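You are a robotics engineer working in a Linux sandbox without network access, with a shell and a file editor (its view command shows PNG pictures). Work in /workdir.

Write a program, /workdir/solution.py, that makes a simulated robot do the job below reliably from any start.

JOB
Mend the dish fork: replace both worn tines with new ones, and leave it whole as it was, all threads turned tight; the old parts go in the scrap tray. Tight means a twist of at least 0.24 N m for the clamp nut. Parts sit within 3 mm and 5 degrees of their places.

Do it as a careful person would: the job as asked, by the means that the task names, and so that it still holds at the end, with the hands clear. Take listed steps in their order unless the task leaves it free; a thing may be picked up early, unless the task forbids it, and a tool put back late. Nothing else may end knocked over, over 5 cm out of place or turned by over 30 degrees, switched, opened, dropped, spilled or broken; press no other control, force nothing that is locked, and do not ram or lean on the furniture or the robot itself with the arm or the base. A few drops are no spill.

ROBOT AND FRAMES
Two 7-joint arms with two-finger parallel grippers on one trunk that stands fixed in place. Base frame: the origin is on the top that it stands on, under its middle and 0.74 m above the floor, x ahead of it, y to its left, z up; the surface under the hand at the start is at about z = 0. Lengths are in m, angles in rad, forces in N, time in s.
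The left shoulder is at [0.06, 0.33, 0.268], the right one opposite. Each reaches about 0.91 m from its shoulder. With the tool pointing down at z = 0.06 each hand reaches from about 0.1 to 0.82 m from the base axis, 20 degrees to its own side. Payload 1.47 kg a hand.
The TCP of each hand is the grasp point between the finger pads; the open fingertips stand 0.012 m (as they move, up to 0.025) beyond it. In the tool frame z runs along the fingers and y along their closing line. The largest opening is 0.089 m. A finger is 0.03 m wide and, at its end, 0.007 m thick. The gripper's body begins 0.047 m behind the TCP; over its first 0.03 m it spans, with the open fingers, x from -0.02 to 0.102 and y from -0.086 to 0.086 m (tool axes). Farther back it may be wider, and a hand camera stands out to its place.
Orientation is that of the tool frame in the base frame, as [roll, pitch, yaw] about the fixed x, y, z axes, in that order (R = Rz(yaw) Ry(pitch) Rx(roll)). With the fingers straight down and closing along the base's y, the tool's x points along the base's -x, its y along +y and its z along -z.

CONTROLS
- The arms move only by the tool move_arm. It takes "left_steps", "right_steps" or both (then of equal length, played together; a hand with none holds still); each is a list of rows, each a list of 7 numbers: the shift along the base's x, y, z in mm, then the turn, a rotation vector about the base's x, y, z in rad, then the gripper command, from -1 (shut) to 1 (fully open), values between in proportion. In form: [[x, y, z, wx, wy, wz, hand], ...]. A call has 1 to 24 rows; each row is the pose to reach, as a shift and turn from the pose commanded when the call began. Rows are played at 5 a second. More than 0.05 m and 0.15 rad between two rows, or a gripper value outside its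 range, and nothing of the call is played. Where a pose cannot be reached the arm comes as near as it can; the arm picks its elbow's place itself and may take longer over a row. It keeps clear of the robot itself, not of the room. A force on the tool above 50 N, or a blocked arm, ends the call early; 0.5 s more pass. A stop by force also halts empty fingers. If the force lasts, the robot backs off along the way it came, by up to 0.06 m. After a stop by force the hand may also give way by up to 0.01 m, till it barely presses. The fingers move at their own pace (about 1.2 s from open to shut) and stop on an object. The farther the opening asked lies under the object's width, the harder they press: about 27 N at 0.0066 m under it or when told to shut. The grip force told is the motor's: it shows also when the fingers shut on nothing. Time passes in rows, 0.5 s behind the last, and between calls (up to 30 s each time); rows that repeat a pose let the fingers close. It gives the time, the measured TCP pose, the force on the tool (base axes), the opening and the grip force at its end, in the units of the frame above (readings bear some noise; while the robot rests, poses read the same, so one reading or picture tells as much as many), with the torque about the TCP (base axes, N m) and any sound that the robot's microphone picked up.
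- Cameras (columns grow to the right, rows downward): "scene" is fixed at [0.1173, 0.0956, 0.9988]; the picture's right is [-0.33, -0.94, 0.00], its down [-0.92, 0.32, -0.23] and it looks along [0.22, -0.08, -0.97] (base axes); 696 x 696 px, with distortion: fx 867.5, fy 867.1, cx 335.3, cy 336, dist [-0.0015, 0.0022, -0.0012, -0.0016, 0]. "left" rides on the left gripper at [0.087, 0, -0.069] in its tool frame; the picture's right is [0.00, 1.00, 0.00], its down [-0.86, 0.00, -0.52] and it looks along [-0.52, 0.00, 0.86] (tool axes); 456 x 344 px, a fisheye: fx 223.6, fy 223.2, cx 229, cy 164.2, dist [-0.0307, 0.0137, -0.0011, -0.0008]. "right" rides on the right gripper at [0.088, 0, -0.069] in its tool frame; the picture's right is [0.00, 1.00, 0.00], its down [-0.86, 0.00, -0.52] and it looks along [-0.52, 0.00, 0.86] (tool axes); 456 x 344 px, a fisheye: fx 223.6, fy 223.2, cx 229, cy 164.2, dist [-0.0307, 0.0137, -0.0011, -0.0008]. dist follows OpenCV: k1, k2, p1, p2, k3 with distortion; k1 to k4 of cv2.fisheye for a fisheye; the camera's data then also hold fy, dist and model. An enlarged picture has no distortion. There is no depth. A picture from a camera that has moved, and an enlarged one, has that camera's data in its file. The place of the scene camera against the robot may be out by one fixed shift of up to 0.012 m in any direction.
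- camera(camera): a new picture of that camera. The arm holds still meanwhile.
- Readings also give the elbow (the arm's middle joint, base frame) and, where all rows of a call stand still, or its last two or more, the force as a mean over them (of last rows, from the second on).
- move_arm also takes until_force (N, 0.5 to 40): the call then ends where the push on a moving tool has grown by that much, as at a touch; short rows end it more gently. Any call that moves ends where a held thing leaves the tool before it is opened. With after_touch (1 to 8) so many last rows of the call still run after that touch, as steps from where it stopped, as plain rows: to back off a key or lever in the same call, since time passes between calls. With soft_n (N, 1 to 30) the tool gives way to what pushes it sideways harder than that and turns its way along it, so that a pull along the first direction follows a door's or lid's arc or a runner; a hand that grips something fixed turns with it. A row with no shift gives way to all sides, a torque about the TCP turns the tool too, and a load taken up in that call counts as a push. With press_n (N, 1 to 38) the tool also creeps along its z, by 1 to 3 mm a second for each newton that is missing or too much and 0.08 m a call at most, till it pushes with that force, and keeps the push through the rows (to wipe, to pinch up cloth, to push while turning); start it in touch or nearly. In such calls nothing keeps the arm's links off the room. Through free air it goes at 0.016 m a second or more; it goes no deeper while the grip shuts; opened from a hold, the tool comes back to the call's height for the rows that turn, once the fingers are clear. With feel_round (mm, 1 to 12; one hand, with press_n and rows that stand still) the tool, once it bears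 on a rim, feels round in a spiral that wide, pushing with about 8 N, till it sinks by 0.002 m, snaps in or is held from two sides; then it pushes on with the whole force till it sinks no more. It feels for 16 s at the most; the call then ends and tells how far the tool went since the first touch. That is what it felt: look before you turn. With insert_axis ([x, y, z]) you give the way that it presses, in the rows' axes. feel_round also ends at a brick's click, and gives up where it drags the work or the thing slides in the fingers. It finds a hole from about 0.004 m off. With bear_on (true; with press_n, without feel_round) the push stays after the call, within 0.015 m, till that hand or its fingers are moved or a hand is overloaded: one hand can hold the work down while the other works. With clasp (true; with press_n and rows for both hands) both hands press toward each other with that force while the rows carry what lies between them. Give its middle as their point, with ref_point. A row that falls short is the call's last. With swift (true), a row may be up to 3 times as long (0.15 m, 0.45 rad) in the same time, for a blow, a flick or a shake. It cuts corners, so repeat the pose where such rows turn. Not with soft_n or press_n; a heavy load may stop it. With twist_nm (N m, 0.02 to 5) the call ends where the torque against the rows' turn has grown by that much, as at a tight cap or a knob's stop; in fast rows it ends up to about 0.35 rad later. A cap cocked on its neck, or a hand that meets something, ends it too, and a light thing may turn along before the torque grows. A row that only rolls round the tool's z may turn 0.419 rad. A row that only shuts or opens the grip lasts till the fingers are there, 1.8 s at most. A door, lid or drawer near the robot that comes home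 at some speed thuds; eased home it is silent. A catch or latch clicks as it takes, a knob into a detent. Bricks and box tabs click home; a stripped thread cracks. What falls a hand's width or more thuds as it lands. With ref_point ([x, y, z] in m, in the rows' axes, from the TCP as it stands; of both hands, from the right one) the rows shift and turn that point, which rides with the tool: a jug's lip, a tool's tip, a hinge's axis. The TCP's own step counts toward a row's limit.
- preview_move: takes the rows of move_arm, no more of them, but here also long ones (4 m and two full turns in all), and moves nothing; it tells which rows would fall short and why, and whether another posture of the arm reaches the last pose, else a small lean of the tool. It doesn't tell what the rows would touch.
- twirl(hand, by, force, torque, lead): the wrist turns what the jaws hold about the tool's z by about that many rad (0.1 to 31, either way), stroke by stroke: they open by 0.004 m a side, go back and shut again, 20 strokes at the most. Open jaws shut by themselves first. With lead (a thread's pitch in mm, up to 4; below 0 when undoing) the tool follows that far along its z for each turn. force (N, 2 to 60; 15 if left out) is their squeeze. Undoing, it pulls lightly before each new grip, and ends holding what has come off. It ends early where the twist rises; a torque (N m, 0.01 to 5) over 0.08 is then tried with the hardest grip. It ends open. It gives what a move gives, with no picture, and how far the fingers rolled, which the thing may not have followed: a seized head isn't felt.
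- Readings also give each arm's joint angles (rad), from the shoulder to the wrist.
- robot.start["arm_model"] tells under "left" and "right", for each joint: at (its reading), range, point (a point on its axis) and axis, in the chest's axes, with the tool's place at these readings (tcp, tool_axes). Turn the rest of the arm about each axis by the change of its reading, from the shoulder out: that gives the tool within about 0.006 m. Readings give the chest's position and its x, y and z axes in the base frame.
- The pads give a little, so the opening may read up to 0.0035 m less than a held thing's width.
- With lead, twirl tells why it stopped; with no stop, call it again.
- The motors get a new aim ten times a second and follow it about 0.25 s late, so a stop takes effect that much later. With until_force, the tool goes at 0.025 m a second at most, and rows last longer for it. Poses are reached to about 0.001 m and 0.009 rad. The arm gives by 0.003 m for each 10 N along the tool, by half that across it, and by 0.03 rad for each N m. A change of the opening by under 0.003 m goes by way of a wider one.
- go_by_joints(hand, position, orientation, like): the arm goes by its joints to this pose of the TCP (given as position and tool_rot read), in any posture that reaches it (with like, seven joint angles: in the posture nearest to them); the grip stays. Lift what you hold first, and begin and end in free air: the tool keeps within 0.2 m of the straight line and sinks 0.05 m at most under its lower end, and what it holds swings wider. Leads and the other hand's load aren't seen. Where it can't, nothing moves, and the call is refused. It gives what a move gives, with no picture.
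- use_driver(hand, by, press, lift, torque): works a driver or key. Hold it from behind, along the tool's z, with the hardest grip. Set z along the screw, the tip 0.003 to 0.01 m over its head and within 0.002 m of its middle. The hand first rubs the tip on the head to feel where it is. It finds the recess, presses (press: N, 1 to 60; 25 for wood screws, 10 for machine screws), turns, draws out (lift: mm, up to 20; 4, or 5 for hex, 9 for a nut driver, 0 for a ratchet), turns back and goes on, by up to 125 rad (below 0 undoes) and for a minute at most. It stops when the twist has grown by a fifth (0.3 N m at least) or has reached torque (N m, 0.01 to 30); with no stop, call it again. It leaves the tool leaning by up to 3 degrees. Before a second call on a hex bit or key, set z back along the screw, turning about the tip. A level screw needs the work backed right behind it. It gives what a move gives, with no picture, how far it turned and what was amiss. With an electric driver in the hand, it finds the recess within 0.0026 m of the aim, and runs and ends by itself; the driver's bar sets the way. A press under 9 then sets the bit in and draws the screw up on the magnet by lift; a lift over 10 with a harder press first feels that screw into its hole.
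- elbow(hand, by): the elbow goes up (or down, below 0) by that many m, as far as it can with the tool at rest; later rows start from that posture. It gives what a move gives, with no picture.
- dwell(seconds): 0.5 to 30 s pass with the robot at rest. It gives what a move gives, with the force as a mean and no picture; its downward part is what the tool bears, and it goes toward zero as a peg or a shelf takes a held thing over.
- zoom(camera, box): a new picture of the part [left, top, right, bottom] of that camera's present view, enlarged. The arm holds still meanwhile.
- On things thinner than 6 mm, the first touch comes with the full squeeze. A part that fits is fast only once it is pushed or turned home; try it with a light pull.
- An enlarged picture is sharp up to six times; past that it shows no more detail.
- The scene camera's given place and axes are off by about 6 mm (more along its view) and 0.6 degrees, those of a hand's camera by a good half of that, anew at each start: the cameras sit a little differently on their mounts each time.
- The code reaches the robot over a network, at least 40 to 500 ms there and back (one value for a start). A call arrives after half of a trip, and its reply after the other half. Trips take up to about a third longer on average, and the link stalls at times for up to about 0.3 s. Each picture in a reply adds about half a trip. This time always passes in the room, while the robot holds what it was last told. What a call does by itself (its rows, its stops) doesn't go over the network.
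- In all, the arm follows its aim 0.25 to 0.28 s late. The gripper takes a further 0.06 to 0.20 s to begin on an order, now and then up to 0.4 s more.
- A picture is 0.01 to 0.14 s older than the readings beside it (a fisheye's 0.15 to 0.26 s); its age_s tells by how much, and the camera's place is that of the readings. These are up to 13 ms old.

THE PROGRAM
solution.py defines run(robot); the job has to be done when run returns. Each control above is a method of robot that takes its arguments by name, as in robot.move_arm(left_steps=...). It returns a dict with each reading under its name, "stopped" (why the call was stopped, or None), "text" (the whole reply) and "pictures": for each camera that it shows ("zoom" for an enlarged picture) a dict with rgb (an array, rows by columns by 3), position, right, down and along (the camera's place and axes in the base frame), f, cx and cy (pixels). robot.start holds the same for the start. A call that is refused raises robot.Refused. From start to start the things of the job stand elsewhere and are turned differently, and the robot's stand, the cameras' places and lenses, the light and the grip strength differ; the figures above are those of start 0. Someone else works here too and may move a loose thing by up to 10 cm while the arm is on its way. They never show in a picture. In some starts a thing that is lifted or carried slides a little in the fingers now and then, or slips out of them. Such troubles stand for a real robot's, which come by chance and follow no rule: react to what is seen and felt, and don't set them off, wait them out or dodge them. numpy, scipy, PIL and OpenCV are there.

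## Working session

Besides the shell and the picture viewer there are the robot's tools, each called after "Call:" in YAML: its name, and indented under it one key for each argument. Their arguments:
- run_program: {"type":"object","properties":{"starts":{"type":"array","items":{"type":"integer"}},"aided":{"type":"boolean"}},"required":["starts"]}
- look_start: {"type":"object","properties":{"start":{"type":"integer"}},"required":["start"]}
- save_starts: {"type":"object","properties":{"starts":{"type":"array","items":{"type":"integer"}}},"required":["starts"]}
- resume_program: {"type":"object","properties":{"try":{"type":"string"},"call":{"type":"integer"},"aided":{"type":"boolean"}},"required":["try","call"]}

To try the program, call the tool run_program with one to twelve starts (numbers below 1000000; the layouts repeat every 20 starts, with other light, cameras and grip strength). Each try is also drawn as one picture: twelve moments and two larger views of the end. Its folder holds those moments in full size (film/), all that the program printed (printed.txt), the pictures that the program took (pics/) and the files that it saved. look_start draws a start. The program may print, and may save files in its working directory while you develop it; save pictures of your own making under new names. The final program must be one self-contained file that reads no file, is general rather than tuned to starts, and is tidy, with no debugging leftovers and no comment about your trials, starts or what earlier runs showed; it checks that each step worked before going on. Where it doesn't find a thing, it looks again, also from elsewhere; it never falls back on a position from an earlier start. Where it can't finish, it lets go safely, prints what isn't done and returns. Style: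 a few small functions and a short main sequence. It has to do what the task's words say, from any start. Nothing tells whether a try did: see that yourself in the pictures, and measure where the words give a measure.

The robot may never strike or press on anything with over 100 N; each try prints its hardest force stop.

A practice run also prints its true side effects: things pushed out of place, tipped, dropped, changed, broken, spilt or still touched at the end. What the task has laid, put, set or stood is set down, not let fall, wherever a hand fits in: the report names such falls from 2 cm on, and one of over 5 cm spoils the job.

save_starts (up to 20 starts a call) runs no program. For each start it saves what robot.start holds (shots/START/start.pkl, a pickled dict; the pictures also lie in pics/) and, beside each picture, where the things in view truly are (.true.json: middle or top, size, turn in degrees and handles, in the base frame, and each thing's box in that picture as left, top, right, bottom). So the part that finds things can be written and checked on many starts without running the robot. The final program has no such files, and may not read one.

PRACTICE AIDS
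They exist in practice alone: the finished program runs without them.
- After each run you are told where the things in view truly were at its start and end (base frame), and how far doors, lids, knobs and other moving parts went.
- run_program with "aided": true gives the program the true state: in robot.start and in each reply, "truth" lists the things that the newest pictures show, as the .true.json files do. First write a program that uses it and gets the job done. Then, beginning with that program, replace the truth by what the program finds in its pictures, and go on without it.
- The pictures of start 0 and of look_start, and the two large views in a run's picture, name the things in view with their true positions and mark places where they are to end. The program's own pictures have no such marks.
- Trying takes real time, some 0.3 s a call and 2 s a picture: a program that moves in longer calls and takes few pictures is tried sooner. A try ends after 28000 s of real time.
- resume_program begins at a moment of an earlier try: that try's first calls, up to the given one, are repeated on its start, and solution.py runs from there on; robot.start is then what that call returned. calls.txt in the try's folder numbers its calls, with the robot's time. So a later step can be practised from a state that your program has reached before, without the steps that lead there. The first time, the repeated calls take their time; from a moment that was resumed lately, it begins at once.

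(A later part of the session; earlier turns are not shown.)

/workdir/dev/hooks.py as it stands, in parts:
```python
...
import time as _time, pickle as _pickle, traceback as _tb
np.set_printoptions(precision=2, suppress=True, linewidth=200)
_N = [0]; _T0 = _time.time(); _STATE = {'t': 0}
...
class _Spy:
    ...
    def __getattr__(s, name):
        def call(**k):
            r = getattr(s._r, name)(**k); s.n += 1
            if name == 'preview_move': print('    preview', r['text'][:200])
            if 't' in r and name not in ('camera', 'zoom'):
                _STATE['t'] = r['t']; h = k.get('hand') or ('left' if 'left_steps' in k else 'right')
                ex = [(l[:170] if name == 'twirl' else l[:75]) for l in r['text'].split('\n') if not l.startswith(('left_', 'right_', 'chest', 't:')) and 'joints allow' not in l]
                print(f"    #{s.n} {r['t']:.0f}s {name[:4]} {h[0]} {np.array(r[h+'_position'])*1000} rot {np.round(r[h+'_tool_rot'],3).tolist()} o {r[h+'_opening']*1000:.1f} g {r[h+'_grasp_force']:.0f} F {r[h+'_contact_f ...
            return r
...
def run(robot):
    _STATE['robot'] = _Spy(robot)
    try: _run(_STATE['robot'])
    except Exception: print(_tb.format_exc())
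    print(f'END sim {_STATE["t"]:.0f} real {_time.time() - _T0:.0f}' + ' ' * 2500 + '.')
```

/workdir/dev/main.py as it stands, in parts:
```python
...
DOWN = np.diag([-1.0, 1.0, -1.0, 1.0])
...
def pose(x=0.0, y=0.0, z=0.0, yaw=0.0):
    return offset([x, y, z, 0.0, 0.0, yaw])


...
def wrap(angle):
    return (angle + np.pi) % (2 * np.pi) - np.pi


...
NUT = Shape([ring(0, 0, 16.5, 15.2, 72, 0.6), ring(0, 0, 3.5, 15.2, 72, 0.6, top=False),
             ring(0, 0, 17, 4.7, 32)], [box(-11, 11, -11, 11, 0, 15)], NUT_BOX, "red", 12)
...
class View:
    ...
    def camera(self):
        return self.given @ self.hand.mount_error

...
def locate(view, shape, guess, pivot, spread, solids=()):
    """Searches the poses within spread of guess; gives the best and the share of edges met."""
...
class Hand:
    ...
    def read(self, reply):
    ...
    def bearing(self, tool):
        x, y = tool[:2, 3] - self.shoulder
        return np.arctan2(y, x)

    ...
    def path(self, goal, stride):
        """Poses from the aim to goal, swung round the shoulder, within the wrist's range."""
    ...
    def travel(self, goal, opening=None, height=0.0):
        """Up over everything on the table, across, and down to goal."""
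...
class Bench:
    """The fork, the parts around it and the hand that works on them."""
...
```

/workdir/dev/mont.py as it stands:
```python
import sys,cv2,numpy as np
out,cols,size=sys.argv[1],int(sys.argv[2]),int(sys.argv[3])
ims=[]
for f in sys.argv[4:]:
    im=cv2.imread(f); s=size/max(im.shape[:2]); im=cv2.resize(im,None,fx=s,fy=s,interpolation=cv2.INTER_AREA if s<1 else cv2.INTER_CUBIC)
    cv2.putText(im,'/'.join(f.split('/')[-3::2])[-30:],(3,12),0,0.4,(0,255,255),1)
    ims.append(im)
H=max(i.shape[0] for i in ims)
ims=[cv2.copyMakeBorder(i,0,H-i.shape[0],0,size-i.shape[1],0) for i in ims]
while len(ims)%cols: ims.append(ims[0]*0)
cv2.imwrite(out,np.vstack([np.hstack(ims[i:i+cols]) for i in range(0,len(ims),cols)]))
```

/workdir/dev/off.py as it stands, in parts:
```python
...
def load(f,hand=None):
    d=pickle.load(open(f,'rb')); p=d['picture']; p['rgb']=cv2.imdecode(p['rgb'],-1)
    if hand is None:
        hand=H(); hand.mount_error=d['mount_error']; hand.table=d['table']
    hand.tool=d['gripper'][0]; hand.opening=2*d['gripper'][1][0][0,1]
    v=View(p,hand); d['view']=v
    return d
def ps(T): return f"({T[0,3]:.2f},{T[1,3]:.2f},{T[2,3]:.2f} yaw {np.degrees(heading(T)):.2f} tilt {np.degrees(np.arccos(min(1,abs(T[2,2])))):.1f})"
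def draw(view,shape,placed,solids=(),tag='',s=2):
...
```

```bash
cd /workdir; sed -n 281,300p runs/012_start8/printed.txt | cut -c1-250; echo; grep -n -B14 -A32 "TROUBLE" runs/012_start8/printed.txt | cut -c1-200; echo ==== 14; grep -n -A45 "^undo_nut" runs/012_start14/printed.txt | cut -c1-230
```

```text
  fit 51 HOOD (294.7,198.6,103.5 yaw 89.3 tilt 0.9) share 0.82 d [-0.54  0.05 -3.75  0.72 -0.55 -0.55] cpu 0.4
    #226 743s move l [296.8 200.4 144.4] rot [3.13, 0.009, 0.009] o 55.5 g 20 F [-0.1, 0.3, -1.0] Tz -0.02 q7 0.5 ez 0.54  
    #227 747s move l [297.6 200.6 104.9] rot [3.13, 0.009, 0.009] o 55.5 g 20 F [-0.9, 0.3, -1.3] Tz -0.01 q7 0.5 ez 0.55 {'until_force': 22} 
    #228 750s move l [295.7 200.7  93.7] rot [3.13, 0.009, 0.009] o 55.5 g 20 F [-0.9, 0.0, 0.6] Tz -0.03 q7 0.5 ez 0.55 {'until_force': 22} ['stopped in row 10 (left hand): the force on the tool changed by as much as ']
    #229 752s move l [296.6 200.1  93.8] rot [3.13, 0.011, 0.009] o 72.3 g 0 F [-0.7, -0.4, -0.1] Tz 0.05 q7 0.5 ez 0.55  ['heard: snap']
    #230 754s move l [296.8 200.5 154.2] rot [3.13, 0.011, 0.009] o 72.3 g 0 F [0.0, 0.4, -0.1] Tz 0.01 q7 0.5 ez 0.53  
  fit 52 HOOD (294.5,199.6,37.0 yaw 90.2 tilt 0.0) share 0.80 d [-1.06  0.02  0.    0.    0.    0.27] cpu 0.3
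hood 1.0551827031712215 0.26659042565998736
    #232 756s move l [296.7 201.7 290.4] rot [3.13, 0.011, 0.009] o 72.3 g 0 F [0.2, 0.0, 0.1] Tz -0.04 q7 0.5 ez 0.52  
END sim 756 real 908                                                                                                                                                                                                                                      

203-    #164 466s move l [321.5 269.8 131.7] rot [3.138, 0.012, -1.574] o 33.1 g 0 F [0.7, -0.3, 0.4] Tz 0.05 q7 -1.3 ez 0.54  
204-  fit 40 NEW_TINE (322.0,199.1,45.0 yaw 89.7 tilt 0.0) share 0.89 d [ 0.47 -0.43  0.    0.    0.   -0.25] cpu 0.3
205-  fit 41 NEW_TINE (323.0,374.2,45.0 yaw -90.3 tilt 0.0) share 0.58 d [ 1.3  -3.36  0.    0.    0.   -0.28] cpu 0.3
206-new tine 0.9631284120713187 0.25312454364717935
207-fit clamp plate [sim 466 real 579]
208-pick clamp plate [sim 466 real 579]
209-    #166 468s move l [322.1 270.3 138.9] rot [3.136, 0.012, -1.573] o 33.1 g 0 F [0.4, 0.2, 0.6] Tz 0.02 q7 -1.3 ez 0.54  
210-    #167 471s move l [415.3  40.9 138.3] rot [3.14, 0.004, -1.574] o 88.6 g 0 F [-0.7, 0.6, 0.2] Tz 0.0 q7 -0.9 ez 0.56  
211-    #168 472s move l [415.6  40.9  78. ] rot [3.14, 0.001, -1.572] o 88.6 g 0 F [0.7, 0.1, 0.8] Tz 0.0 q7 -0.8 ez 0.54  
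212-  fit 42 PLATE (415.7,40.8,0.0 yaw 89.7 tilt 0.0) share 0.98 d [0.37 0.03 0.   0.   0.   0.03] cpu 0.3
213-    #170 474s move l [416.4  40.9  38.2] rot [3.14, 0.001, -1.572] o 88.6 g 0 F [0.3, 1.0, -0.6] Tz -0.03 q7 -0.8 ez 0.53  
214-    #171 476s move l [414.8  40.2  17.6] rot [3.14, 0.003, -1.575] o 88.6 g 0 F [0.4, 0.0, -0.1] Tz -0.01 q7 -0.8 ez 0.52 {'until_force': 5} 
215-    #172 478s move l [414.9  40.2  17.7] rot [3.14, 0.002, -1.572] o 75.7 g 20 F [-0.3, -0.3, 0.9] Tz 0.03 q7 -0.8 ez 0.52  
216-    #173 480s move l [415.6  40.1  45.9] rot [-3.14, 0.003, -1.573] o 9.0 g 1 F [-0.3, -0.5, 0.4] Tz 0.01 q7 -0.8 ez 0.54  ['stopped in row 9 (left hand): the held thing left the tool; the command
217:TROUBLE the clamp plate has left the fingers
218-    #176 483s move l [415.   40.1  76.2] rot [-3.14, 0.002, -1.573] o 0.2 g 15 F [-0.3, -0.4, 0.2] Tz 0.0 q7 -0.8 ez 0.54  
219-fit clamp plate [sim 483 real 596]
220-pick clamp plate [sim 483 real 596]
221-    #177 484s move l [415.7  40.8  79. ] rot [-3.14, 0.003, -1.573] o 45.5 g 0 F [0.2, -0.4, -0.4] Tz 0.0 q7 -0.8 ez 0.55  
222-  fit 44 PLATE (414.1,39.0,0.0 yaw 91.4 tilt 0.0) share 0.97 d [-1.64 -1.81  0.    0.    0.    1.66] cpu 0.3
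223-    #179 486s move l [414.7  38.7  78.5] rot [-3.14, 0.004, -1.55] o 88.8 g 0 F [1.0, -0.3, 0.2] Tz 0.02 q7 -0.8 ez 0.54  
224-    #180 488s move l [414.6  38.4  39.1] rot [-3.139, -0.002, -1.548] o 88.8 g 0 F [0.3, -0.4, -0.1] Tz 0.0 q7 -0.8 ez 0.53  
225-    #181 489s move l [414.5  38.6  38.8] rot [-3.139, -0.002, -1.548] o 88.8 g 0 F [0.8, 0.0, 0.1] Tz -0.04 q7 -0.8 ez 0.53  
226-    #182 491s move l [413.6  39.2  17.1] rot [-3.139, -0.002, -1.548] o 88.3 g 0 F [-0.8, -0.4, 0.6] Tz 0.0 q7 -0.8 ez 0.53 {'until_force': 5} 
227-    #183 493s move l [413.7  39.2  17.4] rot [-3.138, 0.0, -1.548] o 76.0 g 20 F [-0.4, 0.4, 0.4] Tz -0.04 q7 -0.8 ez 0.53  
228-    #184 495s move l [413.8  38.7  45. ] rot [-3.138, -0.002, -1.548] o 76.0 g 20 F [0.4, 0.0, -1.3] Tz 0.0 q7 -0.8 ez 0.54  
229-place clamp plate [sim 495 real 608]
230-    #185 497s move l [413.4  38.7 130.7] rot [-3.138, -0.002, -1.548] o 76.0 g 20 F [0.2, 0.2, -1.0] Tz -0.02 q7 -0.8 ez 0.56  
231-    #186 499s move l [294.4 198.8 131.3] rot [3.138, 0.0, -1.569] o 76.0 g 20 F [-0.2, -0.5, -1.4] Tz -0.02 q7 -1.1 ez 0.54  
232-    #187 500s move l [294.8 199.2 119.9] rot [-3.138, 0.0, -1.578] o 76.0 g 20 F [0.2, -0.2, -0.7] Tz -0.01 q7 -1.1 ez 0.54  
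233-  fit 45 PLATE (294.5,199.0,103.5 yaw 89.5 tilt 0.3) share 1.00 d [-0.63  0.06  1.01  0.23  0.16 -0.22] cpu 0.3
234-    #189 502s move l [296. 200. 100.] rot [-3.136, 0.0, -1.569] o 76.0 g 20 F [0.5, -0.2, -0.5] Tz 0.03 q7 -1.1 ez 0.55  
235-    #190 506s move l [296.2 200.5  74.6] rot [-3.138, -0.002, -1.569] o 76.0 g 20 F [-0.1, 0.1, 1.2] Tz 0.01 q7 -1.1 ez 0.55 {'until_force': 5.0} ['stopped in row 15 (left hand): the force on the 
236-    #191 507s move l [296.2 200.5  74.5] rot [-3.138, -0.002, -1.569] o 89.0 g 0 F [0.0, 0.0, 0.6] Tz 0.0 q7 -1.1 ez 0.55  
237-    #192 509s move l [295.9 201.4 134.3] rot [-3.136, -0.002, -1.569] o 89.0 g 0 F [0.9, 0.2, 1.1] Tz 0.01 q7 -1.1 ez 0.54  
238-  fit 46 PLATE (295.7,200.7,57.0 yaw 90.0 tilt 0.0) share 0.99 d [ 0.15  1.15  0.    0.    0.   -0.  ] cpu 0.3
239-clamp plate 1.1605105168708405 0.00338671120945224
240-tighten_nut nut [sim 509 real 643]
241-pick nut [sim 509 real 643]
242-    #194 511s move l [296.1 200.6 139. ] rot [-3.138, -0.002, -1.569] o 89.0 g 0 F [0.1, 1.0, -0.9] Tz 0.02 q7 -1.1 ez 0.54  
243-    #195 515s move l [337.  439.8 138.9] rot [3.14, -0.003, 0.373] o 48.4 g 0 F [-0.2, -0.1, -0.3] Tz -0.01 q7 0.0 ez 0.55  
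244-    #196 516s move l [336.8 438.9  86.6] rot [3.14, -0.003, 0.372] o 48.4 g 0 F [-0.1, 0.1, -0.9] Tz -0.03 q7 0.0 ez 0.57  
245-  fit 47 NUT (336.8,440.1,0.0 yaw 96.2 tilt 0.0) share 0.72 d [ 0.15 -0.04  0.    0.    0.    0.01] cpu 0.3
246-    #198 519s move l [336.2 439.9  46.6] rot [3.14, -0.003, 0.372] o 48.4 g 0 F [0.1, -1.2, -0.2] Tz -0.02 q7 -0.0 ez 0.57  
247-    #199 521s move l [336.5 440.1  26.4] rot [3.14, -0.003, 0.372] o 48.4 g 0 F [0.1, 0.0, 0.5] Tz 0.04 q7 -0.0 ez 0.57 {'until_force': 5} 
248-    #200 522s move l [336.3 440.2  26.4] rot [-3.138, -0.002, 0.374] o 30.8 g 20 F [0.0, -0.1, 0.2] Tz 0.02 q7 0.0 ez 0.57  
249-    #201 525s move l [336.5 440.6  54.6] rot [-3.138, -0.002, 0.374] o 30.8 g 20 F [0.3, 0.0, -0.1] Tz 0.01 q7 0.0 ez 0.56  
==== 14
56:undo_nut nut [sim 93 real 120]
57-    #43 95s move l [355.8 339.8 140.3] rot [3.14, -0.005, 0.0] o 72.2 g 0 F [0.5, -0.1, -0.4] Tz -0.01 q7 -0.1 ez 0.55  
58-    #44 98s move l [295.   99.8 153.2] rot [3.14, -0.002, -0.787] o 48.8 g 0 F [-0.7, 0.0, -0.8] Tz 0.02 q7 -0.2 ez 0.55  
59-  fit 16 NUT (295.1,101.0,67.0 yaw 89.4 tilt 0.0) share 0.85 d [-0.29  0.78  0.    0.    0.   -0.62] cpu 0.4
60-    #46 100s move l [294.9 100.2 113.4] rot [3.138, 0.002, -0.794] o 48.8 g 0 F [0.4, 1.0, 0.0] Tz -0.02 q7 -0.2 ez 0.56  
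61-    #47 101s move l [295.4  99.7 113.2] rot [3.138, 0.0, -0.794] o 48.8 g 0 F [-0.5, 0.5, 0.0] Tz 0.01 q7 -0.2 ez 0.56  
62-    #48 102s move l [296.2 100.7 112.9] rot [3.138, 0.002, -0.794] o 48.8 g 0 F [0.0, -0.4, -1.1] Tz 0.01 q7 -0.2 ez 0.56  
63-    #49 104s move l [294.6 100.8 112.8] rot [3.138, 0.002, -0.794] o 48.8 g 0 F [0.5, 0.3, 0.5] Tz 0.02 q7 -0.2 ez 0.56  
64-    #50 105s move l [295.3  99.9 113.7] rot [-3.137, -0.007, -0.795] o 48.8 g 0 F [-1.0, 0.1, -0.2] Tz 0.03 q7 -0.2 ez 0.56  
65-    #51 106s move l [295.4  99.7  93.7] rot [-3.136, -0.004, -0.803] o 48.8 g 0 F [0.7, -0.5, 0.3] Tz 0.0 q7 -0.2 ez 0.57  
66-    #52 107s move l [296.3  99.9  93.8] rot [3.136, -0.004, -0.794] o 48.8 g 0 F [-0.1, 0.7, -0.8] Tz -0.04 q7 -0.2 ez 0.56  
67-    #53 108s move l [295.4 100.   93.2] rot [-3.14, 0.0, -0.794] o 48.8 g 0 F [-1.1, 0.6, -0.1] Tz 0.0 q7 -0.2 ez 0.56  
68-    #54 175s twir l [295.9 100.3  96.7] rot [-3.131, -0.004, 2.686] o 45.9 g 0 F [-0.5, -0.3, 0.9] Tz -0.01 q7 3.1 ez 0.55 {'by': -30.787608005179976, 'lead': -1.25, 'torque': 1.0} ['fingers rolled: -16.057', 'strokes: 6']
69-    #55 237s twir l [296.  100.3  99.2] rot [3.135, 0.007, 2.695] o 45.9 g 0 F [0.0, -0.8, 0.5] Tz 0.01 q7 3.1 ez 0.54 {'by': -30.787608005179976, 'lead': -1.25} ['fingers rolled: -12.566', 'strokes: 5']
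70-    #56 283s twir l [295.7 100.3 105.5] rot [3.14, 0.0, 2.702] o 30.6 g 28 F [0.1, 0.4, -0.9] Tz -0.01 q7 3.0 ez 0.54 {'by': -30.787608005179976, 'lead': -1.25} ['fingers rolled: -9.425', 'strokes: 4', 'stopped: it has come off
71-set_aside nut [sim 283 real 304]
72-pick nut [sim 283 real 304]
73-place nut [sim 283 real 305]
74-    #57 284s move l [295.7 100.4 140.1] rot [3.14, 0.0, 2.704] o 30.6 g 28 F [0.2, 0.2, 0.4] Tz -0.02 q7 3.0 ez 0.52  
75-    #58 289s move l [209.5 137.4 140.5] rot [3.138, -0.004, 0.168] o 30.6 g 28 F [0.4, 0.1, -0.7] Tz 0.02 q7 0.8 ez 0.51  
76-    #59 292s move l [175.3 160.  141. ] rot [3.14, 0.0, -0.971] o 30.6 g 28 F [0.2, 0.4, 0.7] Tz -0.01 q7 -0.1 ez 0.48  
77-    #60 294s move l [175.6 161.2  54.5] rot [3.14, -0.002, -0.977] o 30.6 g 28 F [0.6, 0.8, 0.5] Tz 0.0 q7 -0.1 ez 0.53  
78-  fit 17 NUT (174.5,162.9,28.4 yaw 107.7 tilt 0.5) share 0.78 d [-1.12  1.75  0.47  0.39  0.37 -1.35] cpu 0.5
79-    #62 295s move l [175.3 159.3  39.8] rot [3.141, -0.007, -0.979] o 30.6 g 28 F [0.2, 0.2, -0.3] Tz -0.01 q7 -0.3 ez 0.54  ['left hand out of reach, approached as far as the arm can: row 2 (row 2: the']
80-    #63 296s move l [176.5 158.   38.7] rot [-3.141, -0.007, -0.97] o 30.6 g 28 F [0.5, -0.1, -0.1] Tz 0.02 q7 -0.3 ez 0.54  
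81-    #64 298s move l [176.4 158.2  37.4] rot [-3.141, -0.007, -0.97] o 30.6 g 28 F [-0.6, -0.2, 0.0] Tz -0.02 q7 -0.3 ez 0.54  
82-    #65 299s move l [176.4 158.1  37.5] rot [-3.141, -0.007, -0.97] o 30.6 g 28 F [0.6, -0.2, 0.4] Tz -0.01 q7 -0.3 ez 0.54 {'until_force': 5.0} ['left hand out of reach, approached as far as the arm can: row 2 (row 2: the']
83-TROUBLE the nut stopped 11 mm short of its place
84-    #68 302s move l [176.2 158.1  83.2] rot [3.14, -0.007, -0.97] o 30.6 g 27 F [-1.0, -0.9, -0.3] Tz 0.0 q7 -0.2 ez 0.50  
85-set_aside nut [sim 302 real 347]
86-pick nut [sim 302 real 347]
87-place nut [sim 302 real 347]
88-    #69 303s move l [176.5 157.8  69.9] rot [-3.136, -0.009, -0.976] o 30.6 g 27 F [0.1, -0.2, 0.0] Tz 0.0 q7 -0.2 ez 0.51  
89-TROUBLE the left hand did not arrive (None)
90-    #72 306s move l [176.2 157.7 116.1] rot [-3.136, -0.009, -0.976] o 30.6 g 28 F [-0.1, 0.0, -0.2] Tz -0.01 q7 -0.2 ez 0.48  
91-set_aside nut [sim 306 real 360]
92-pick nut [sim 306 real 360]
93-place nut [sim 306 real 360]
94-    #73 308s move l [175.4 158.2  69.2] rot [-3.136, -0.007, -0.976] o 30.6 g 28 F [0.1, -0.1, 0.1] Tz 0.02 q7 -0.2 ez 0.52  
95-TROUBLE the left hand did not arrive (None)
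96-    #76 311s move l [174.9 158.1 115. ] rot [-3.136, -0.009, -0.976] o 30.6 g 28 F [0.0, 0.4, 0.3] Tz 0.02 q7 -0.2 ez 0.48  
97-set_aside nut [sim 311 real 373]
98-pick nut [sim 311 real 373]
99-place nut [sim 311 real 373]
100-    #77 313s move l [176.4 159.9  69.6] rot [-3.136, -0.007, -0.976] o 30.6 g 28 F [-0.1, -0.2, 0.0] Tz 0.0 q7 -0.2 ez 0.52  
101-TROUBLE the left hand did not arrive (None)
```

```bash
cd /workdir; grep -n -A45 "^fit clamp" runs/012_start0/printed.txt | cut -c1-200; grep -n -B3 -A3 "^pick worn" runs/012_start0/printed.txt | cut -c1-200 | head -0; python dev/mont.py tmp/m.png 3 600 runs/012_start14/trouble_*_left.png runs/012_start14/trouble_*_scene.png; ls runs/012_start14 runs/012_start0 runs/012_start8 | grep trouble
```

```text
214:fit clamp plate [sim 476 real 604]
215-pick clamp plate [sim 476 real 604]
216-    #171 478s move l [321.5 -30.9 139.1] rot [-3.142, 0.028, -1.571] o 33.0 g 0 F [0.3, 0.4, -0.9] Tz -0.01 q7 -0.8 ez 0.55  
217-    #172 480s move l [176.1 119.1 138.3] rot [-3.138, 0.004, -1.573] o 88.2 g 0 F [-0.4, 0.4, -0.4] Tz -0.03 q7 -1.4 ez 0.34  
218-    #173 482s move l [176.6 119.7  79.2] rot [-3.14, 0.005, -1.573] o 88.2 g 0 F [-0.7, 0.3, -0.2] Tz 0.03 q7 -1.4 ez 0.31  
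219-  fit 46 PLATE (176.3,119.6,0.0 yaw 90.0 tilt 0.0) share 0.94 d [0.01 0.41 0.   0.   0.   0.04] cpu 0.3
220-    #175 484s move l [176.6 119.7  37.9] rot [-3.14, 0.005, -1.573] o 88.2 g 0 F [-0.6, 0.6, 0.7] Tz 0.0 q7 -1.4 ez 0.29  
221-    #176 486s move l [176.4 119.3  18.9] rot [-3.14, 0.005, -1.573] o 88.2 g 0 F [0.2, 0.6, 0.8] Tz -0.02 q7 -1.4 ez 0.29 {'until_force': 5} 
222-    #177 488s move l [176.5 119.2  18.4] rot [3.142, -0.002, -1.567] o 76.1 g 27 F [0.0, -0.3, 0.4] Tz -0.02 q7 -1.4 ez 0.29  
223-    #178 490s move l [176.6 119.7  46.1] rot [3.142, -0.002, -1.567] o 76.1 g 27 F [0.2, -0.2, -1.1] Tz 0.01 q7 -1.4 ez 0.30  
224-place clamp plate [sim 490 real 621]
225-    #179 492s move l [176.4 120.5 132.4] rot [3.138, 0.003, -1.565] o 76.1 g 27 F [1.1, -0.1, -1.4] Tz 0.01 q7 -1.4 ez 0.31  
226-    #180 494s move l [232.   17.9 132.5] rot [3.138, 0.002, -1.567] o 76.1 g 27 F [0.3, 0.3, -1.3] Tz 0.01 q7 -1.4 ez 0.36  ['left hand out of reach, approached as far as the arm can: row 4 (row 4
227-TROUBLE the left hand did not arrive (None)
228-    #183 499s move l [176.7 120.2 158.7] rot [3.138, 0.002, -1.565] o 76.1 g 27 F [-0.4, -0.8, -0.8] Tz -0.04 q7 -1.5 ez 0.30  
229-    #184 500s move l [167.5 135.7 162.1] rot [3.138, 0.002, -1.565] o 76.1 g 26 F [-0.7, -0.7, -0.4] Tz -0.02 q7 -1.5 ez 0.28  
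230:fit clamp plate [sim 500 real 651]
231-pick clamp plate [sim 500 real 651]
232-place clamp plate [sim 500 real 651]
233-    #185 502s move l [231.9  18.3 132.4] rot [3.14, 0.002, -1.565] o 76.1 g 26 F [0.2, 0.1, -0.7] Tz -0.01 q7 -1.4 ez 0.35  
234-TROUBLE the left hand did not arrive (None)
235-    #188 508s move l [178.4 116.5 158.2] rot [3.14, 0.002, -1.565] o 76.1 g 27 F [0.4, 0.6, -1.5] Tz 0.02 q7 -1.5 ez 0.30  
236-    #189 510s move l [167.5 135.6 163. ] rot [3.138, 0.003, -1.565] o 76.1 g 27 F [-0.8, -0.1, -1.6] Tz 0.0 q7 -1.5 ez 0.28  
237:fit clamp plate [sim 510 real 669]
238-pick clamp plate [sim 510 real 669]
239-place clamp plate [sim 510 real 669]
240-    #190 512s move l [230.8  17.6 132.7] rot [3.138, 0.002, -1.565] o 76.1 g 27 F [0.6, 0.8, -1.3] Tz 0.01 q7 -1.4 ez 0.35  
241-TROUBLE the left hand did not arrive (None)
242-    #193 517s move l [177.6 115.2 157.5] rot [3.138, 0.002, -1.565] o 76.1 g 27 F [-0.3, -0.1, -1.2] Tz 0.04 q7 -1.4 ez 0.31  
243-    #194 518s move l [166.7 135.1 163.3] rot [3.138, 0.003, -1.565] o 76.1 g 27 F [1.1, -0.1, -0.9] Tz 0.02 q7 -1.5 ez 0.28  
244:fit clamp plate [sim 518 real 687]
245-pick clamp plate [sim 518 real 687]
246-place clamp plate [sim 518 real 687]
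247-    #195 520s move l [231.6  16.8 132.4] rot [3.14, 0.002, -1.567] o 76.1 g 27 F [1.1, -0.1, -0.4] Tz 0.01 q7 -1.4 ez 0.35  
248-TROUBLE the left hand did not arrive (None)
249-    #198 526s move l [176.4 119.6 159.2] rot [3.138, 0.002, -1.565] o 76.1 g 27 F [-0.2, 0.1, -1.3] Tz 0.0 q7 -1.5 ez 0.30  
250-    #199 527s move l [167.9 134.3 162.6] rot [3.138, 0.003, -1.565] o 76.1 g 27 F [0.1, -0.3, -0.3] Tz -0.02 q7 -1.5 ez 0.28  
251:fit clamp plate [sim 527 real 705]
252-pick clamp plate [sim 527 real 705]
253-place clamp plate [sim 527 real 705]
254-    #200 529s move l [232.4  17.9 133. ] rot [3.138, 0.002, -1.567] o 76.1 g 27 F [-0.7, 0.3, -1.1] Tz 0.0 q7 -1.4 ez 0.36  
255-TROUBLE the left hand did not arrive (None)
256-    #203 533s move l [205.9  65.  145.7] rot [3.14, -0.002, -1.566] o 43.4 g 1 F [0.3, 0.2, -1.0] Tz 0.01 q7 -1.4 ez 0.35  ['heard: thud', 'stopped in row 11 (left hand): the held thing left the t
257:fit clamp plate [sim 533 real 718]
258-pick clamp plate [sim 533 real 718]
259-place clamp plate [sim 533 real 718]
260-    #204 535s move l [ 297.1 -100.5  132.4] rot [3.14, 0.0, -1.567] o 0.1 g 22 F [0.1, -0.8, 0.2] Tz 0.0 q7 -1.2 ez 0.44  
261-TROUBLE the clamp plate has left the fingers
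262-Traceback (most recent call last):
263-  File "solution.py", line 967, in run
264-    try: _run(_STATE['robot'])
265-         ~~~~^^^^^^^^^^^^^^^^^
266-  File "solution.py", line 897, in run
267-    bench.persist(bench.fit, plate, fork @ pose(z=PLATE_Z), STUD_TOP)
268-    ~~~~~~~~~~~~~^^^^^^^^^^^^^^^^^^^^^^^^^^^^^^^^^^^^^^^^^^^^^^^^^^^^
269-  File "solution.py", line 722, in persist
270-    return step(*args)
271-  File "solution.py", line 953, in g
272-    print(f'{name} {getattr(a[0], "name", "") if a else ""} [sim {_STATE["t"]:.0f} real {_time.time() - _T0:.0f}]'); return f(self, *a, **k)
273-                                                                                                                            ~^^^^^^^^^^^^^^^
274-  File "solution.py", line 823, in fit
275-    self.place(part, goal, entry, push)
276-    ~~~~~~~~~~^^^^^^^^^^^^^^^^^^^^^^^^^
277-  File "solution.py", line 953, in g
278-    print(f'{name} {getattr(a[0], "name", "") if a else ""} [sim {_STATE["t"]:.0f} real {_time.time() - _T0:.0f}]'); return f(self, *a, **k)
279-                                                                                                                            ~^^^^^^^^^^^^^^^
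280-  File "solution.py", line 771, in place
281-    hand, tool = self.hand, self.line_up(part, goal, entry)
282-                            ~~~~~~~~~~~~^^^^^^^^^^^^^^^^^^^
283-  File "solution.py", line 763, in line_up
284-    self.hand.travel(self.tool_for(part, at_height(goal, entry + 22)))
285-    ~~~~~~~~~~~~~~~~^^^^^^^^^^^^^^^^^^^^^^^^^^^^^^^^^^^^^^^^^^^^^^^^^^
286-  File "solution.py", line 506, in travel
287-    self.move(at_height(goal, max(height, goal[2, 3])), opening)
288-    ~~~~~~~~~^^^^^^^^^^^^^^^^^^^^^^^^^^^^^^^^^^^^^^^^^^^^^^^^^^^
289-  File "solution.py", line 477, in move
290-    self.check_load()
291-    ~~~~~~~~~~~~~~~^^
292-  File "solution.py", line 521, in check_load
293-    raise Trouble(f"the {part.name} has left the fingers")
294-<run_path>.Trouble: the clamp plate has left the fingers
295-
296-END sim 535 real 723                                                                                                                                                                                
trouble_047_left.png
trouble_047_scene.png
trouble_048_left.png
trouble_048_scene.png
trouble_049_left.png
trouble_049_scene.png
trouble_050_left.png
trouble_050_scene.png
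trouble_051_left.png
trouble_051_scene.png
trouble_052_left.png
trouble_052_scene.png
trouble_018_left.png
trouble_018_scene.png
trouble_019_left.png
trouble_019_scene.png
trouble_020_left.png
trouble_020_scene.png
trouble_021_left.png
trouble_021_scene.png
trouble_022_left.png
trouble_022_scene.png
trouble_023_left.png
trouble_023_scene.png
trouble_043_left.png
trouble_043_scene.png
```

```bash
cd /workdir; cat > tmp/a.py <<'EOF'
import sys; sys.path.insert(0,'dev')
from off import *
st=pickle.load(open('shots/0/start.pkl','rb'))
m=st['arm_model']['left']
for k,v in m.items(): print(k,np.round(np.array(v),3).tolist())
print(st['chest position'])
for i in range(20):
    st=pickle.load(open(f'shots/{i}/start.pkl','rb')); print(i,st['chest position'],np.round(st['arm_model']['left']['point'][1],3).tolist(),st['left_joint angles'],st['left_elbow'])
d=load('runs/012_start8/fit_049.pkl'); v=d['view']
p,s=locate(v,NUT,d['guess'],d['pivot'],(0,0,9,0,0,np.pi/12),d['solids']); print(ps(p),s)
cv2.imwrite('tmp/a.png',draw(v,NUT,p,d['solids']))
EOF
python tmp/a.py
```

```text
at [1.471, -0.613, -0.856, 2.114, -0.453, 1.471, -2.376]
range [[-3.054, 3.054], [-2.025, 2.059], [-3.054, 3.054], [-0.052, 3.159], [-3.054, 3.054], [-1.658, 3.107], [-3.054, 3.054]]
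point [[0.06, 0.33, 0.0], [0.06, 0.33, 0.0], [0.043, 0.498, 0.24], [0.085, 0.474, 0.26], [0.36, 0.258, 0.295], [0.36, 0.258, 0.295], [0.415, 0.205, 0.198]]
axis [[0.0, 0.0, -1.0], [0.995, 0.1, 0.0], [0.057, -0.573, -0.818], [0.591, 0.68, -0.434], [-0.718, 0.688, 0.099], [0.692, 0.722, 0.001], [-0.001, 0.0, 1.0]]Traceback (most recent call last):
    return bound(*args, **kwds)
numpy._core._exceptions._UFuncOutputCastingError: Cannot cast ufunc 'multiply' output from dtype('float64') to dtype('bool') with casting rule 'same_kind'

During handling of the above exception, another exception occurred:

Traceback (most recent call last):
  File "/workdir/tmp/a.py", line 5, in <module>
    for k,v in m.items(): print(k,np.round(np.array(v),3).tolist())
                                  ~~~~~~~~^^^^^^^^^^^^^^^
numpy._core._exceptions._UFuncOutputCastingError: Cannot cast ufunc 'multiply' output from dtype('float64') to dtype('bool') with casting rule 'same_kind'
```

View /workdir/tmp/a.png

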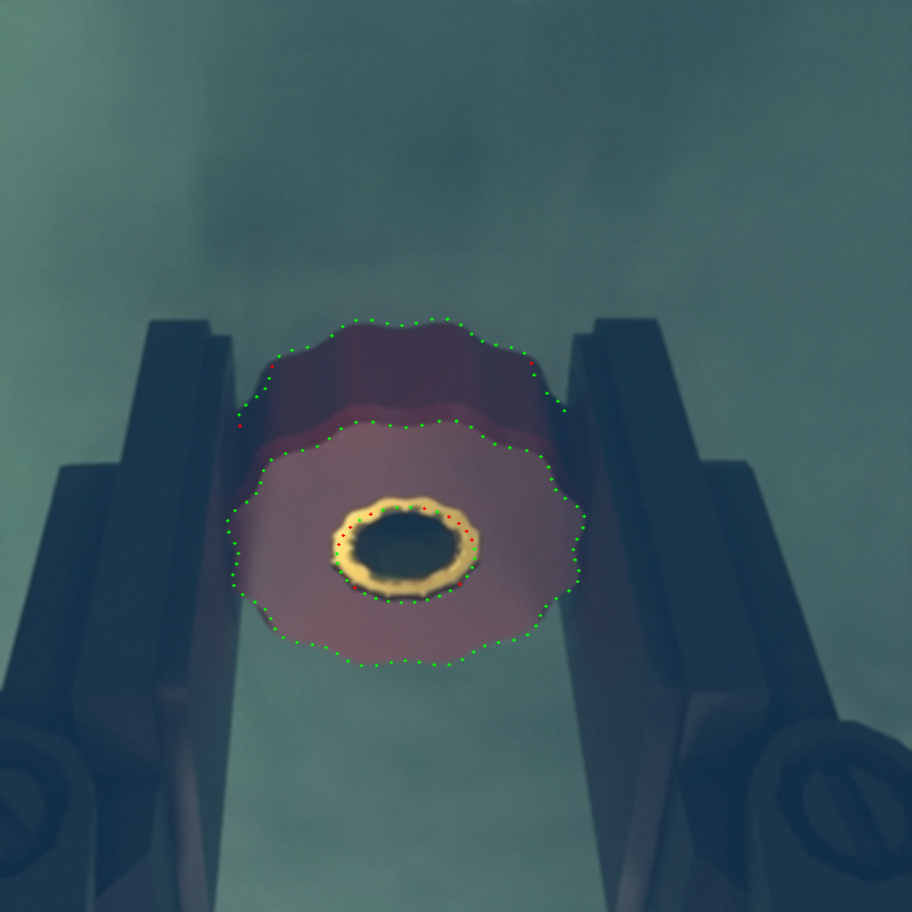

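```bash
cd /workdir; cat > tmp/a.py <<'EOF'
import sys; sys.path.insert(0,'dev')
from off import *
st=pickle.load(open('shots/0/start.pkl','rb'))
m=st['arm_model']['left']
print({k:v for k,v in m.items() if k not in('at','range','point','axis')})
for i in range(0,20,3):
    st=pickle.load(open(f'shots/{i}/start.pkl','rb')); print(i,st['chest position'],st['left_joint angles'],st['left_elbow'])
d=load('runs/012_start8/fit_049.pkl'); v=d['view']
p,s=locate(v,NUT,d['guess'],d['pivot'],(0,0,9,0,0,np.pi/12),d['solids']); print(ps(p),s)
a=draw(v,NUT,p,d['solids'],s=1)
ims=[a]+[cv2.resize(cv2.imread(f),(456,456)) for f in ('runs/012_start8/fit_051.png','runs/012_start8/fit_052.png','runs/012_start0/trouble_047_scene.png','runs/012_start0/trouble_052_scene.png','runs/012_start14/trouble_018_scene.png')]
cv2.imwrite('tmp/a.png',np.vstack([np.hstack(ims[:3]),np.hstack(ims[3:])]))
EOF
python tmp/a.py
```

```text
{'slides': [False, False, False, False, False, False, False], 'tcp': [0.415, 0.205, 0.048], 'tool_axes': [[-1.0, -0.001, -0.0008], [-0.001, 1.0, 0.0], [0.0008, 0.0, -1.0]]}
0 [-0.0, -0.0001, 0.2678] [1.471, -0.613, -0.855, 2.114, -0.452, 1.471, -2.377] [0.0854, 0.4738, 0.5274]
3 [-0.0001, -0.0002, 0.268] [1.449, -0.665, -0.846, 2.162, -0.483, 1.47, -2.367] [0.08, 0.4847, 0.5225]
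6 [-0.0001, -0.0, 0.268] [1.419, -0.777, -0.813, 2.201, -0.536, 1.539, -2.349] [0.0693, 0.5135, 0.5015]
9 [0.0001, 0.0001, 0.2679] [1.018, -0.946, -0.553, 2.246, -0.447, 1.745, -2.553] [-0.0269, 0.5241, 0.4722]
12 [-0.0, -0.0, 0.2682] [1.08, -0.6, -0.438, 2.227, -0.243, 1.471, -2.407] [0.02, 0.4521, 0.5368]
15 [0.0001, 0.0, 0.2679] [0.899, -0.613, -0.311, 2.159, -0.176, 1.573, -2.499] [-0.0092, 0.4397, 0.5357]
18 [-0.0, 0.0, 0.2679] [0.899, -0.36, -0.25, 2.002, -0.087, 1.489, -2.47] [0.0333, 0.3811, 0.563]
(295.57,199.54,68.62 yaw 76.26 tilt 0.0) 0.8283582089552238
```

View /workdir/tmp/a.png

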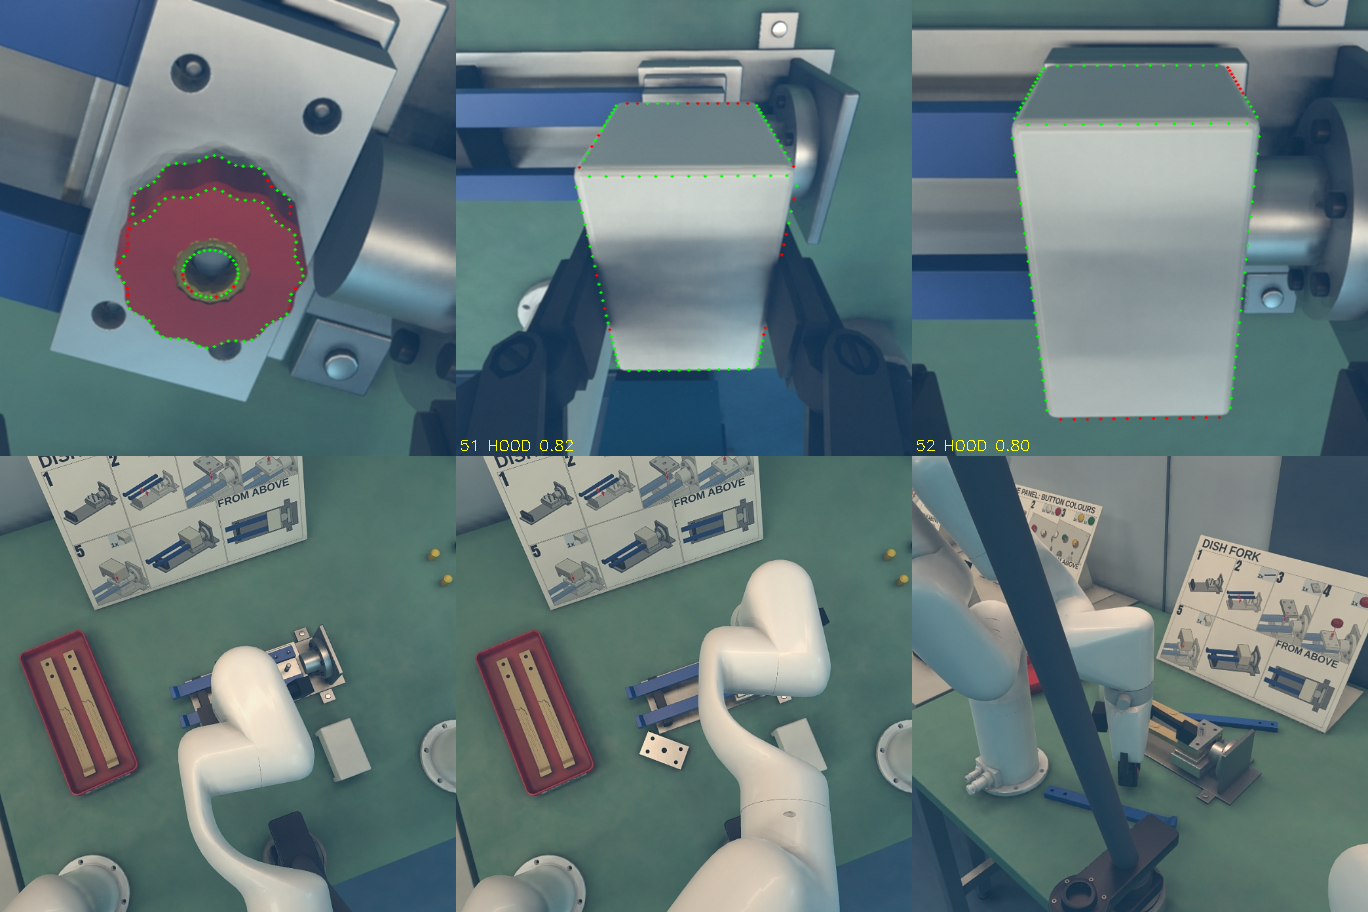

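```bash
cd /workdir; python - <<'EOF'
h=open('dev/hooks.py').read()
h=h.replace("q7 {r[h+'_joint angles'][6]:.1f} ez {r[h+'_elbow'][2]:.2f}","q {np.round(r[h+'_joint angles'],1).tolist()} ez {r[h+'_elbow'][2]:.2f}")
h=h.replace("rot {np.round(r[h+'_tool_rot'],3).tolist()}","rot {wrap(r[h+'_tool_rot'][0]-np.pi):.3f} {r[h+'_tool_rot'][1]:.3f} {r[h+'_tool_rot'][2]:.3f}")
h=h.replace("(l[:170] if name == 'twirl' else l[:75])","(l[:60] if 'force on the tool changed' in l else l[:220])")
h=h.replace("np.set_printoptions(precision=2","""import builtins as _b
_LOG = open('log.txt', 'w') if __name__ != 'solution' else None
def print(*a): _b.print(*a, file=_LOG, flush=True)
np.set_printoptions(precision=2""")
h=h.replace("    print(f'END sim {_STATE[\"t\"]:.0f} real {_time.time() - _T0:.0f}' + ' ' * 2500 + '.')","    print(f'END sim {_STATE[\"t\"]:.0f} real {_time.time() - _T0:.0f}')")
open('dev/hooks.py','w').write(h)
EOF
cat > dev/e8.py <<'EOF'


def run(robot):
    bench = Bench(robot)
    left, right = bench.hands
    right.travel(pose(250, -550, 350) @ DOWN, height=350)
    def go(x, y, z, yaw):
        try: left.travel(pose(x, y, z, yaw + np.pi) @ DOWN)
        except Trouble: left.aim = left.tool
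    def elbow(by):
        left.read(robot.elbow(hand='left', by=by))
    for _ in range(2):
        go(296, -100, 190, -1.57); go(330, -100, 215, 0); go(296, 100, 290, 1.57)
        go(296, -100, 140, 0); go(137, -140, 140, 0); go(296, -100, 140, -1.3); go(176, 120, 140, -1.57)
        go(322, -40, 140, -1.57); go(390, 240, 140, 0); go(270, -40, 140, -1.57); go(390, 280, 140, 0); go(380, 30, 140, -1.57); go(322, -30, 140, -1.57)
        go(176, 120, 140, -1.57)
        elbow(0.3); elbow(0.3)
    go(120, 110, 140, -1.17); elbow(0.3); go(120, 110, 60, -1.17)
    print(robot.preview_move(left_steps=[[0, 0, -34, 0, 0, 0, 1]])['text'])
    go(120, 110, 200, -1.17)
    b = float(left.bearing(left.tool)); q = robot.camera(camera='left').get('left_joint angles')
    for like in ([-b, -0.6, 0, 0.6, 0, 1.2, 0], [b, -0.6, 0, 0.6, 0, 1.2, 0]):
        try:
            r = robot.go_by_joints(hand='left', position=(left.aim[:3, 3] / 1000).tolist(), orientation=[3.1416, 0, -1.17], like=like); left.read(r); left.aim = left.tool
        except robot.Refused as e: print('refused', e)
        go(296, -100, 140, -1.57); go(390, 240, 140, 0); go(322, -30, 140, -1.57); go(120, 110, 200, -1.17)
EOF
cat dev/main.py dev/e8.py dev/hooks.py > solution.py; python -c "import solution"
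```

```text
(no output)
```

Call:
run_program:
  starts: [0]

```text
start 0: the program ran to its end; ended at 130 s after 49 calls; force stops 0; side effects: none; picture: runs/013_start0/film.png
truly, at the start (base frame, m): new tine middle [0.381, 0.048, 0.009], turned -82.0 degrees; new tine middle [0.437, 0.018, 0.009], turned 87.0 degrees; fork hood middle [0.296, -0.1, 0.065], turned -90.0 degrees; worn tine middle [0.27, -0.011, 0.053], turned -90.0 degrees; worn tine middle [0.322, -0.011, 0.053], turned -90.0 degrees; scrap tray top [0.356, 0.259, 0.004], turned -86.0 degrees; scrap tray middle [0.356, 0.259, 0.015], turned -86.0 degrees; leaflet middle [0.625, -0.03, 0.133], turned -90.0 degrees
truly, at the end (base frame, m): new tine middle [0.381, 0.048, 0.009], turned -82.0 degrees; new tine middle [0.437, 0.018, 0.009], turned 87.0 degrees; fork hood middle [0.296, -0.1, 0.065], turned -90.0 degrees; worn tine middle [0.27, -0.011, 0.053], turned -90.0 degrees; worn tine middle [0.322, -0.011, 0.053], turned -90.0 degrees; scrap tray top [0.356, 0.259, 0.004], turned -86.0 degrees; number tag middle [0.271, -0.56, 0.024], turned 0.0 degrees; scrap tray middle [0.356, 0.259, 0.015], turned -86.0 degrees; tag holder middle [0.271, -0.56, 0.01], turned -90.0 degrees; thumb nut middle [0.356, -0.51, 0.009], turned 90.0 degrees; tag reader middle [0.356, -0.575, 0.008], turned -86.0 degrees; stop pin middle [0.361, -0.45, 0.011], turned 90.0 degrees; thumb nut middle [0.416, -0.51, 0.009], turned 90.0 degrees; stop pin middle [0.416, -0.45, 0.011], turned 90.0 degrees; stop bar middle [0.441, -0.6, 0.006], turned -2.0 degrees; lane frame middle [0.301, -0.812, 0.033], turned -90.0 degrees
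```

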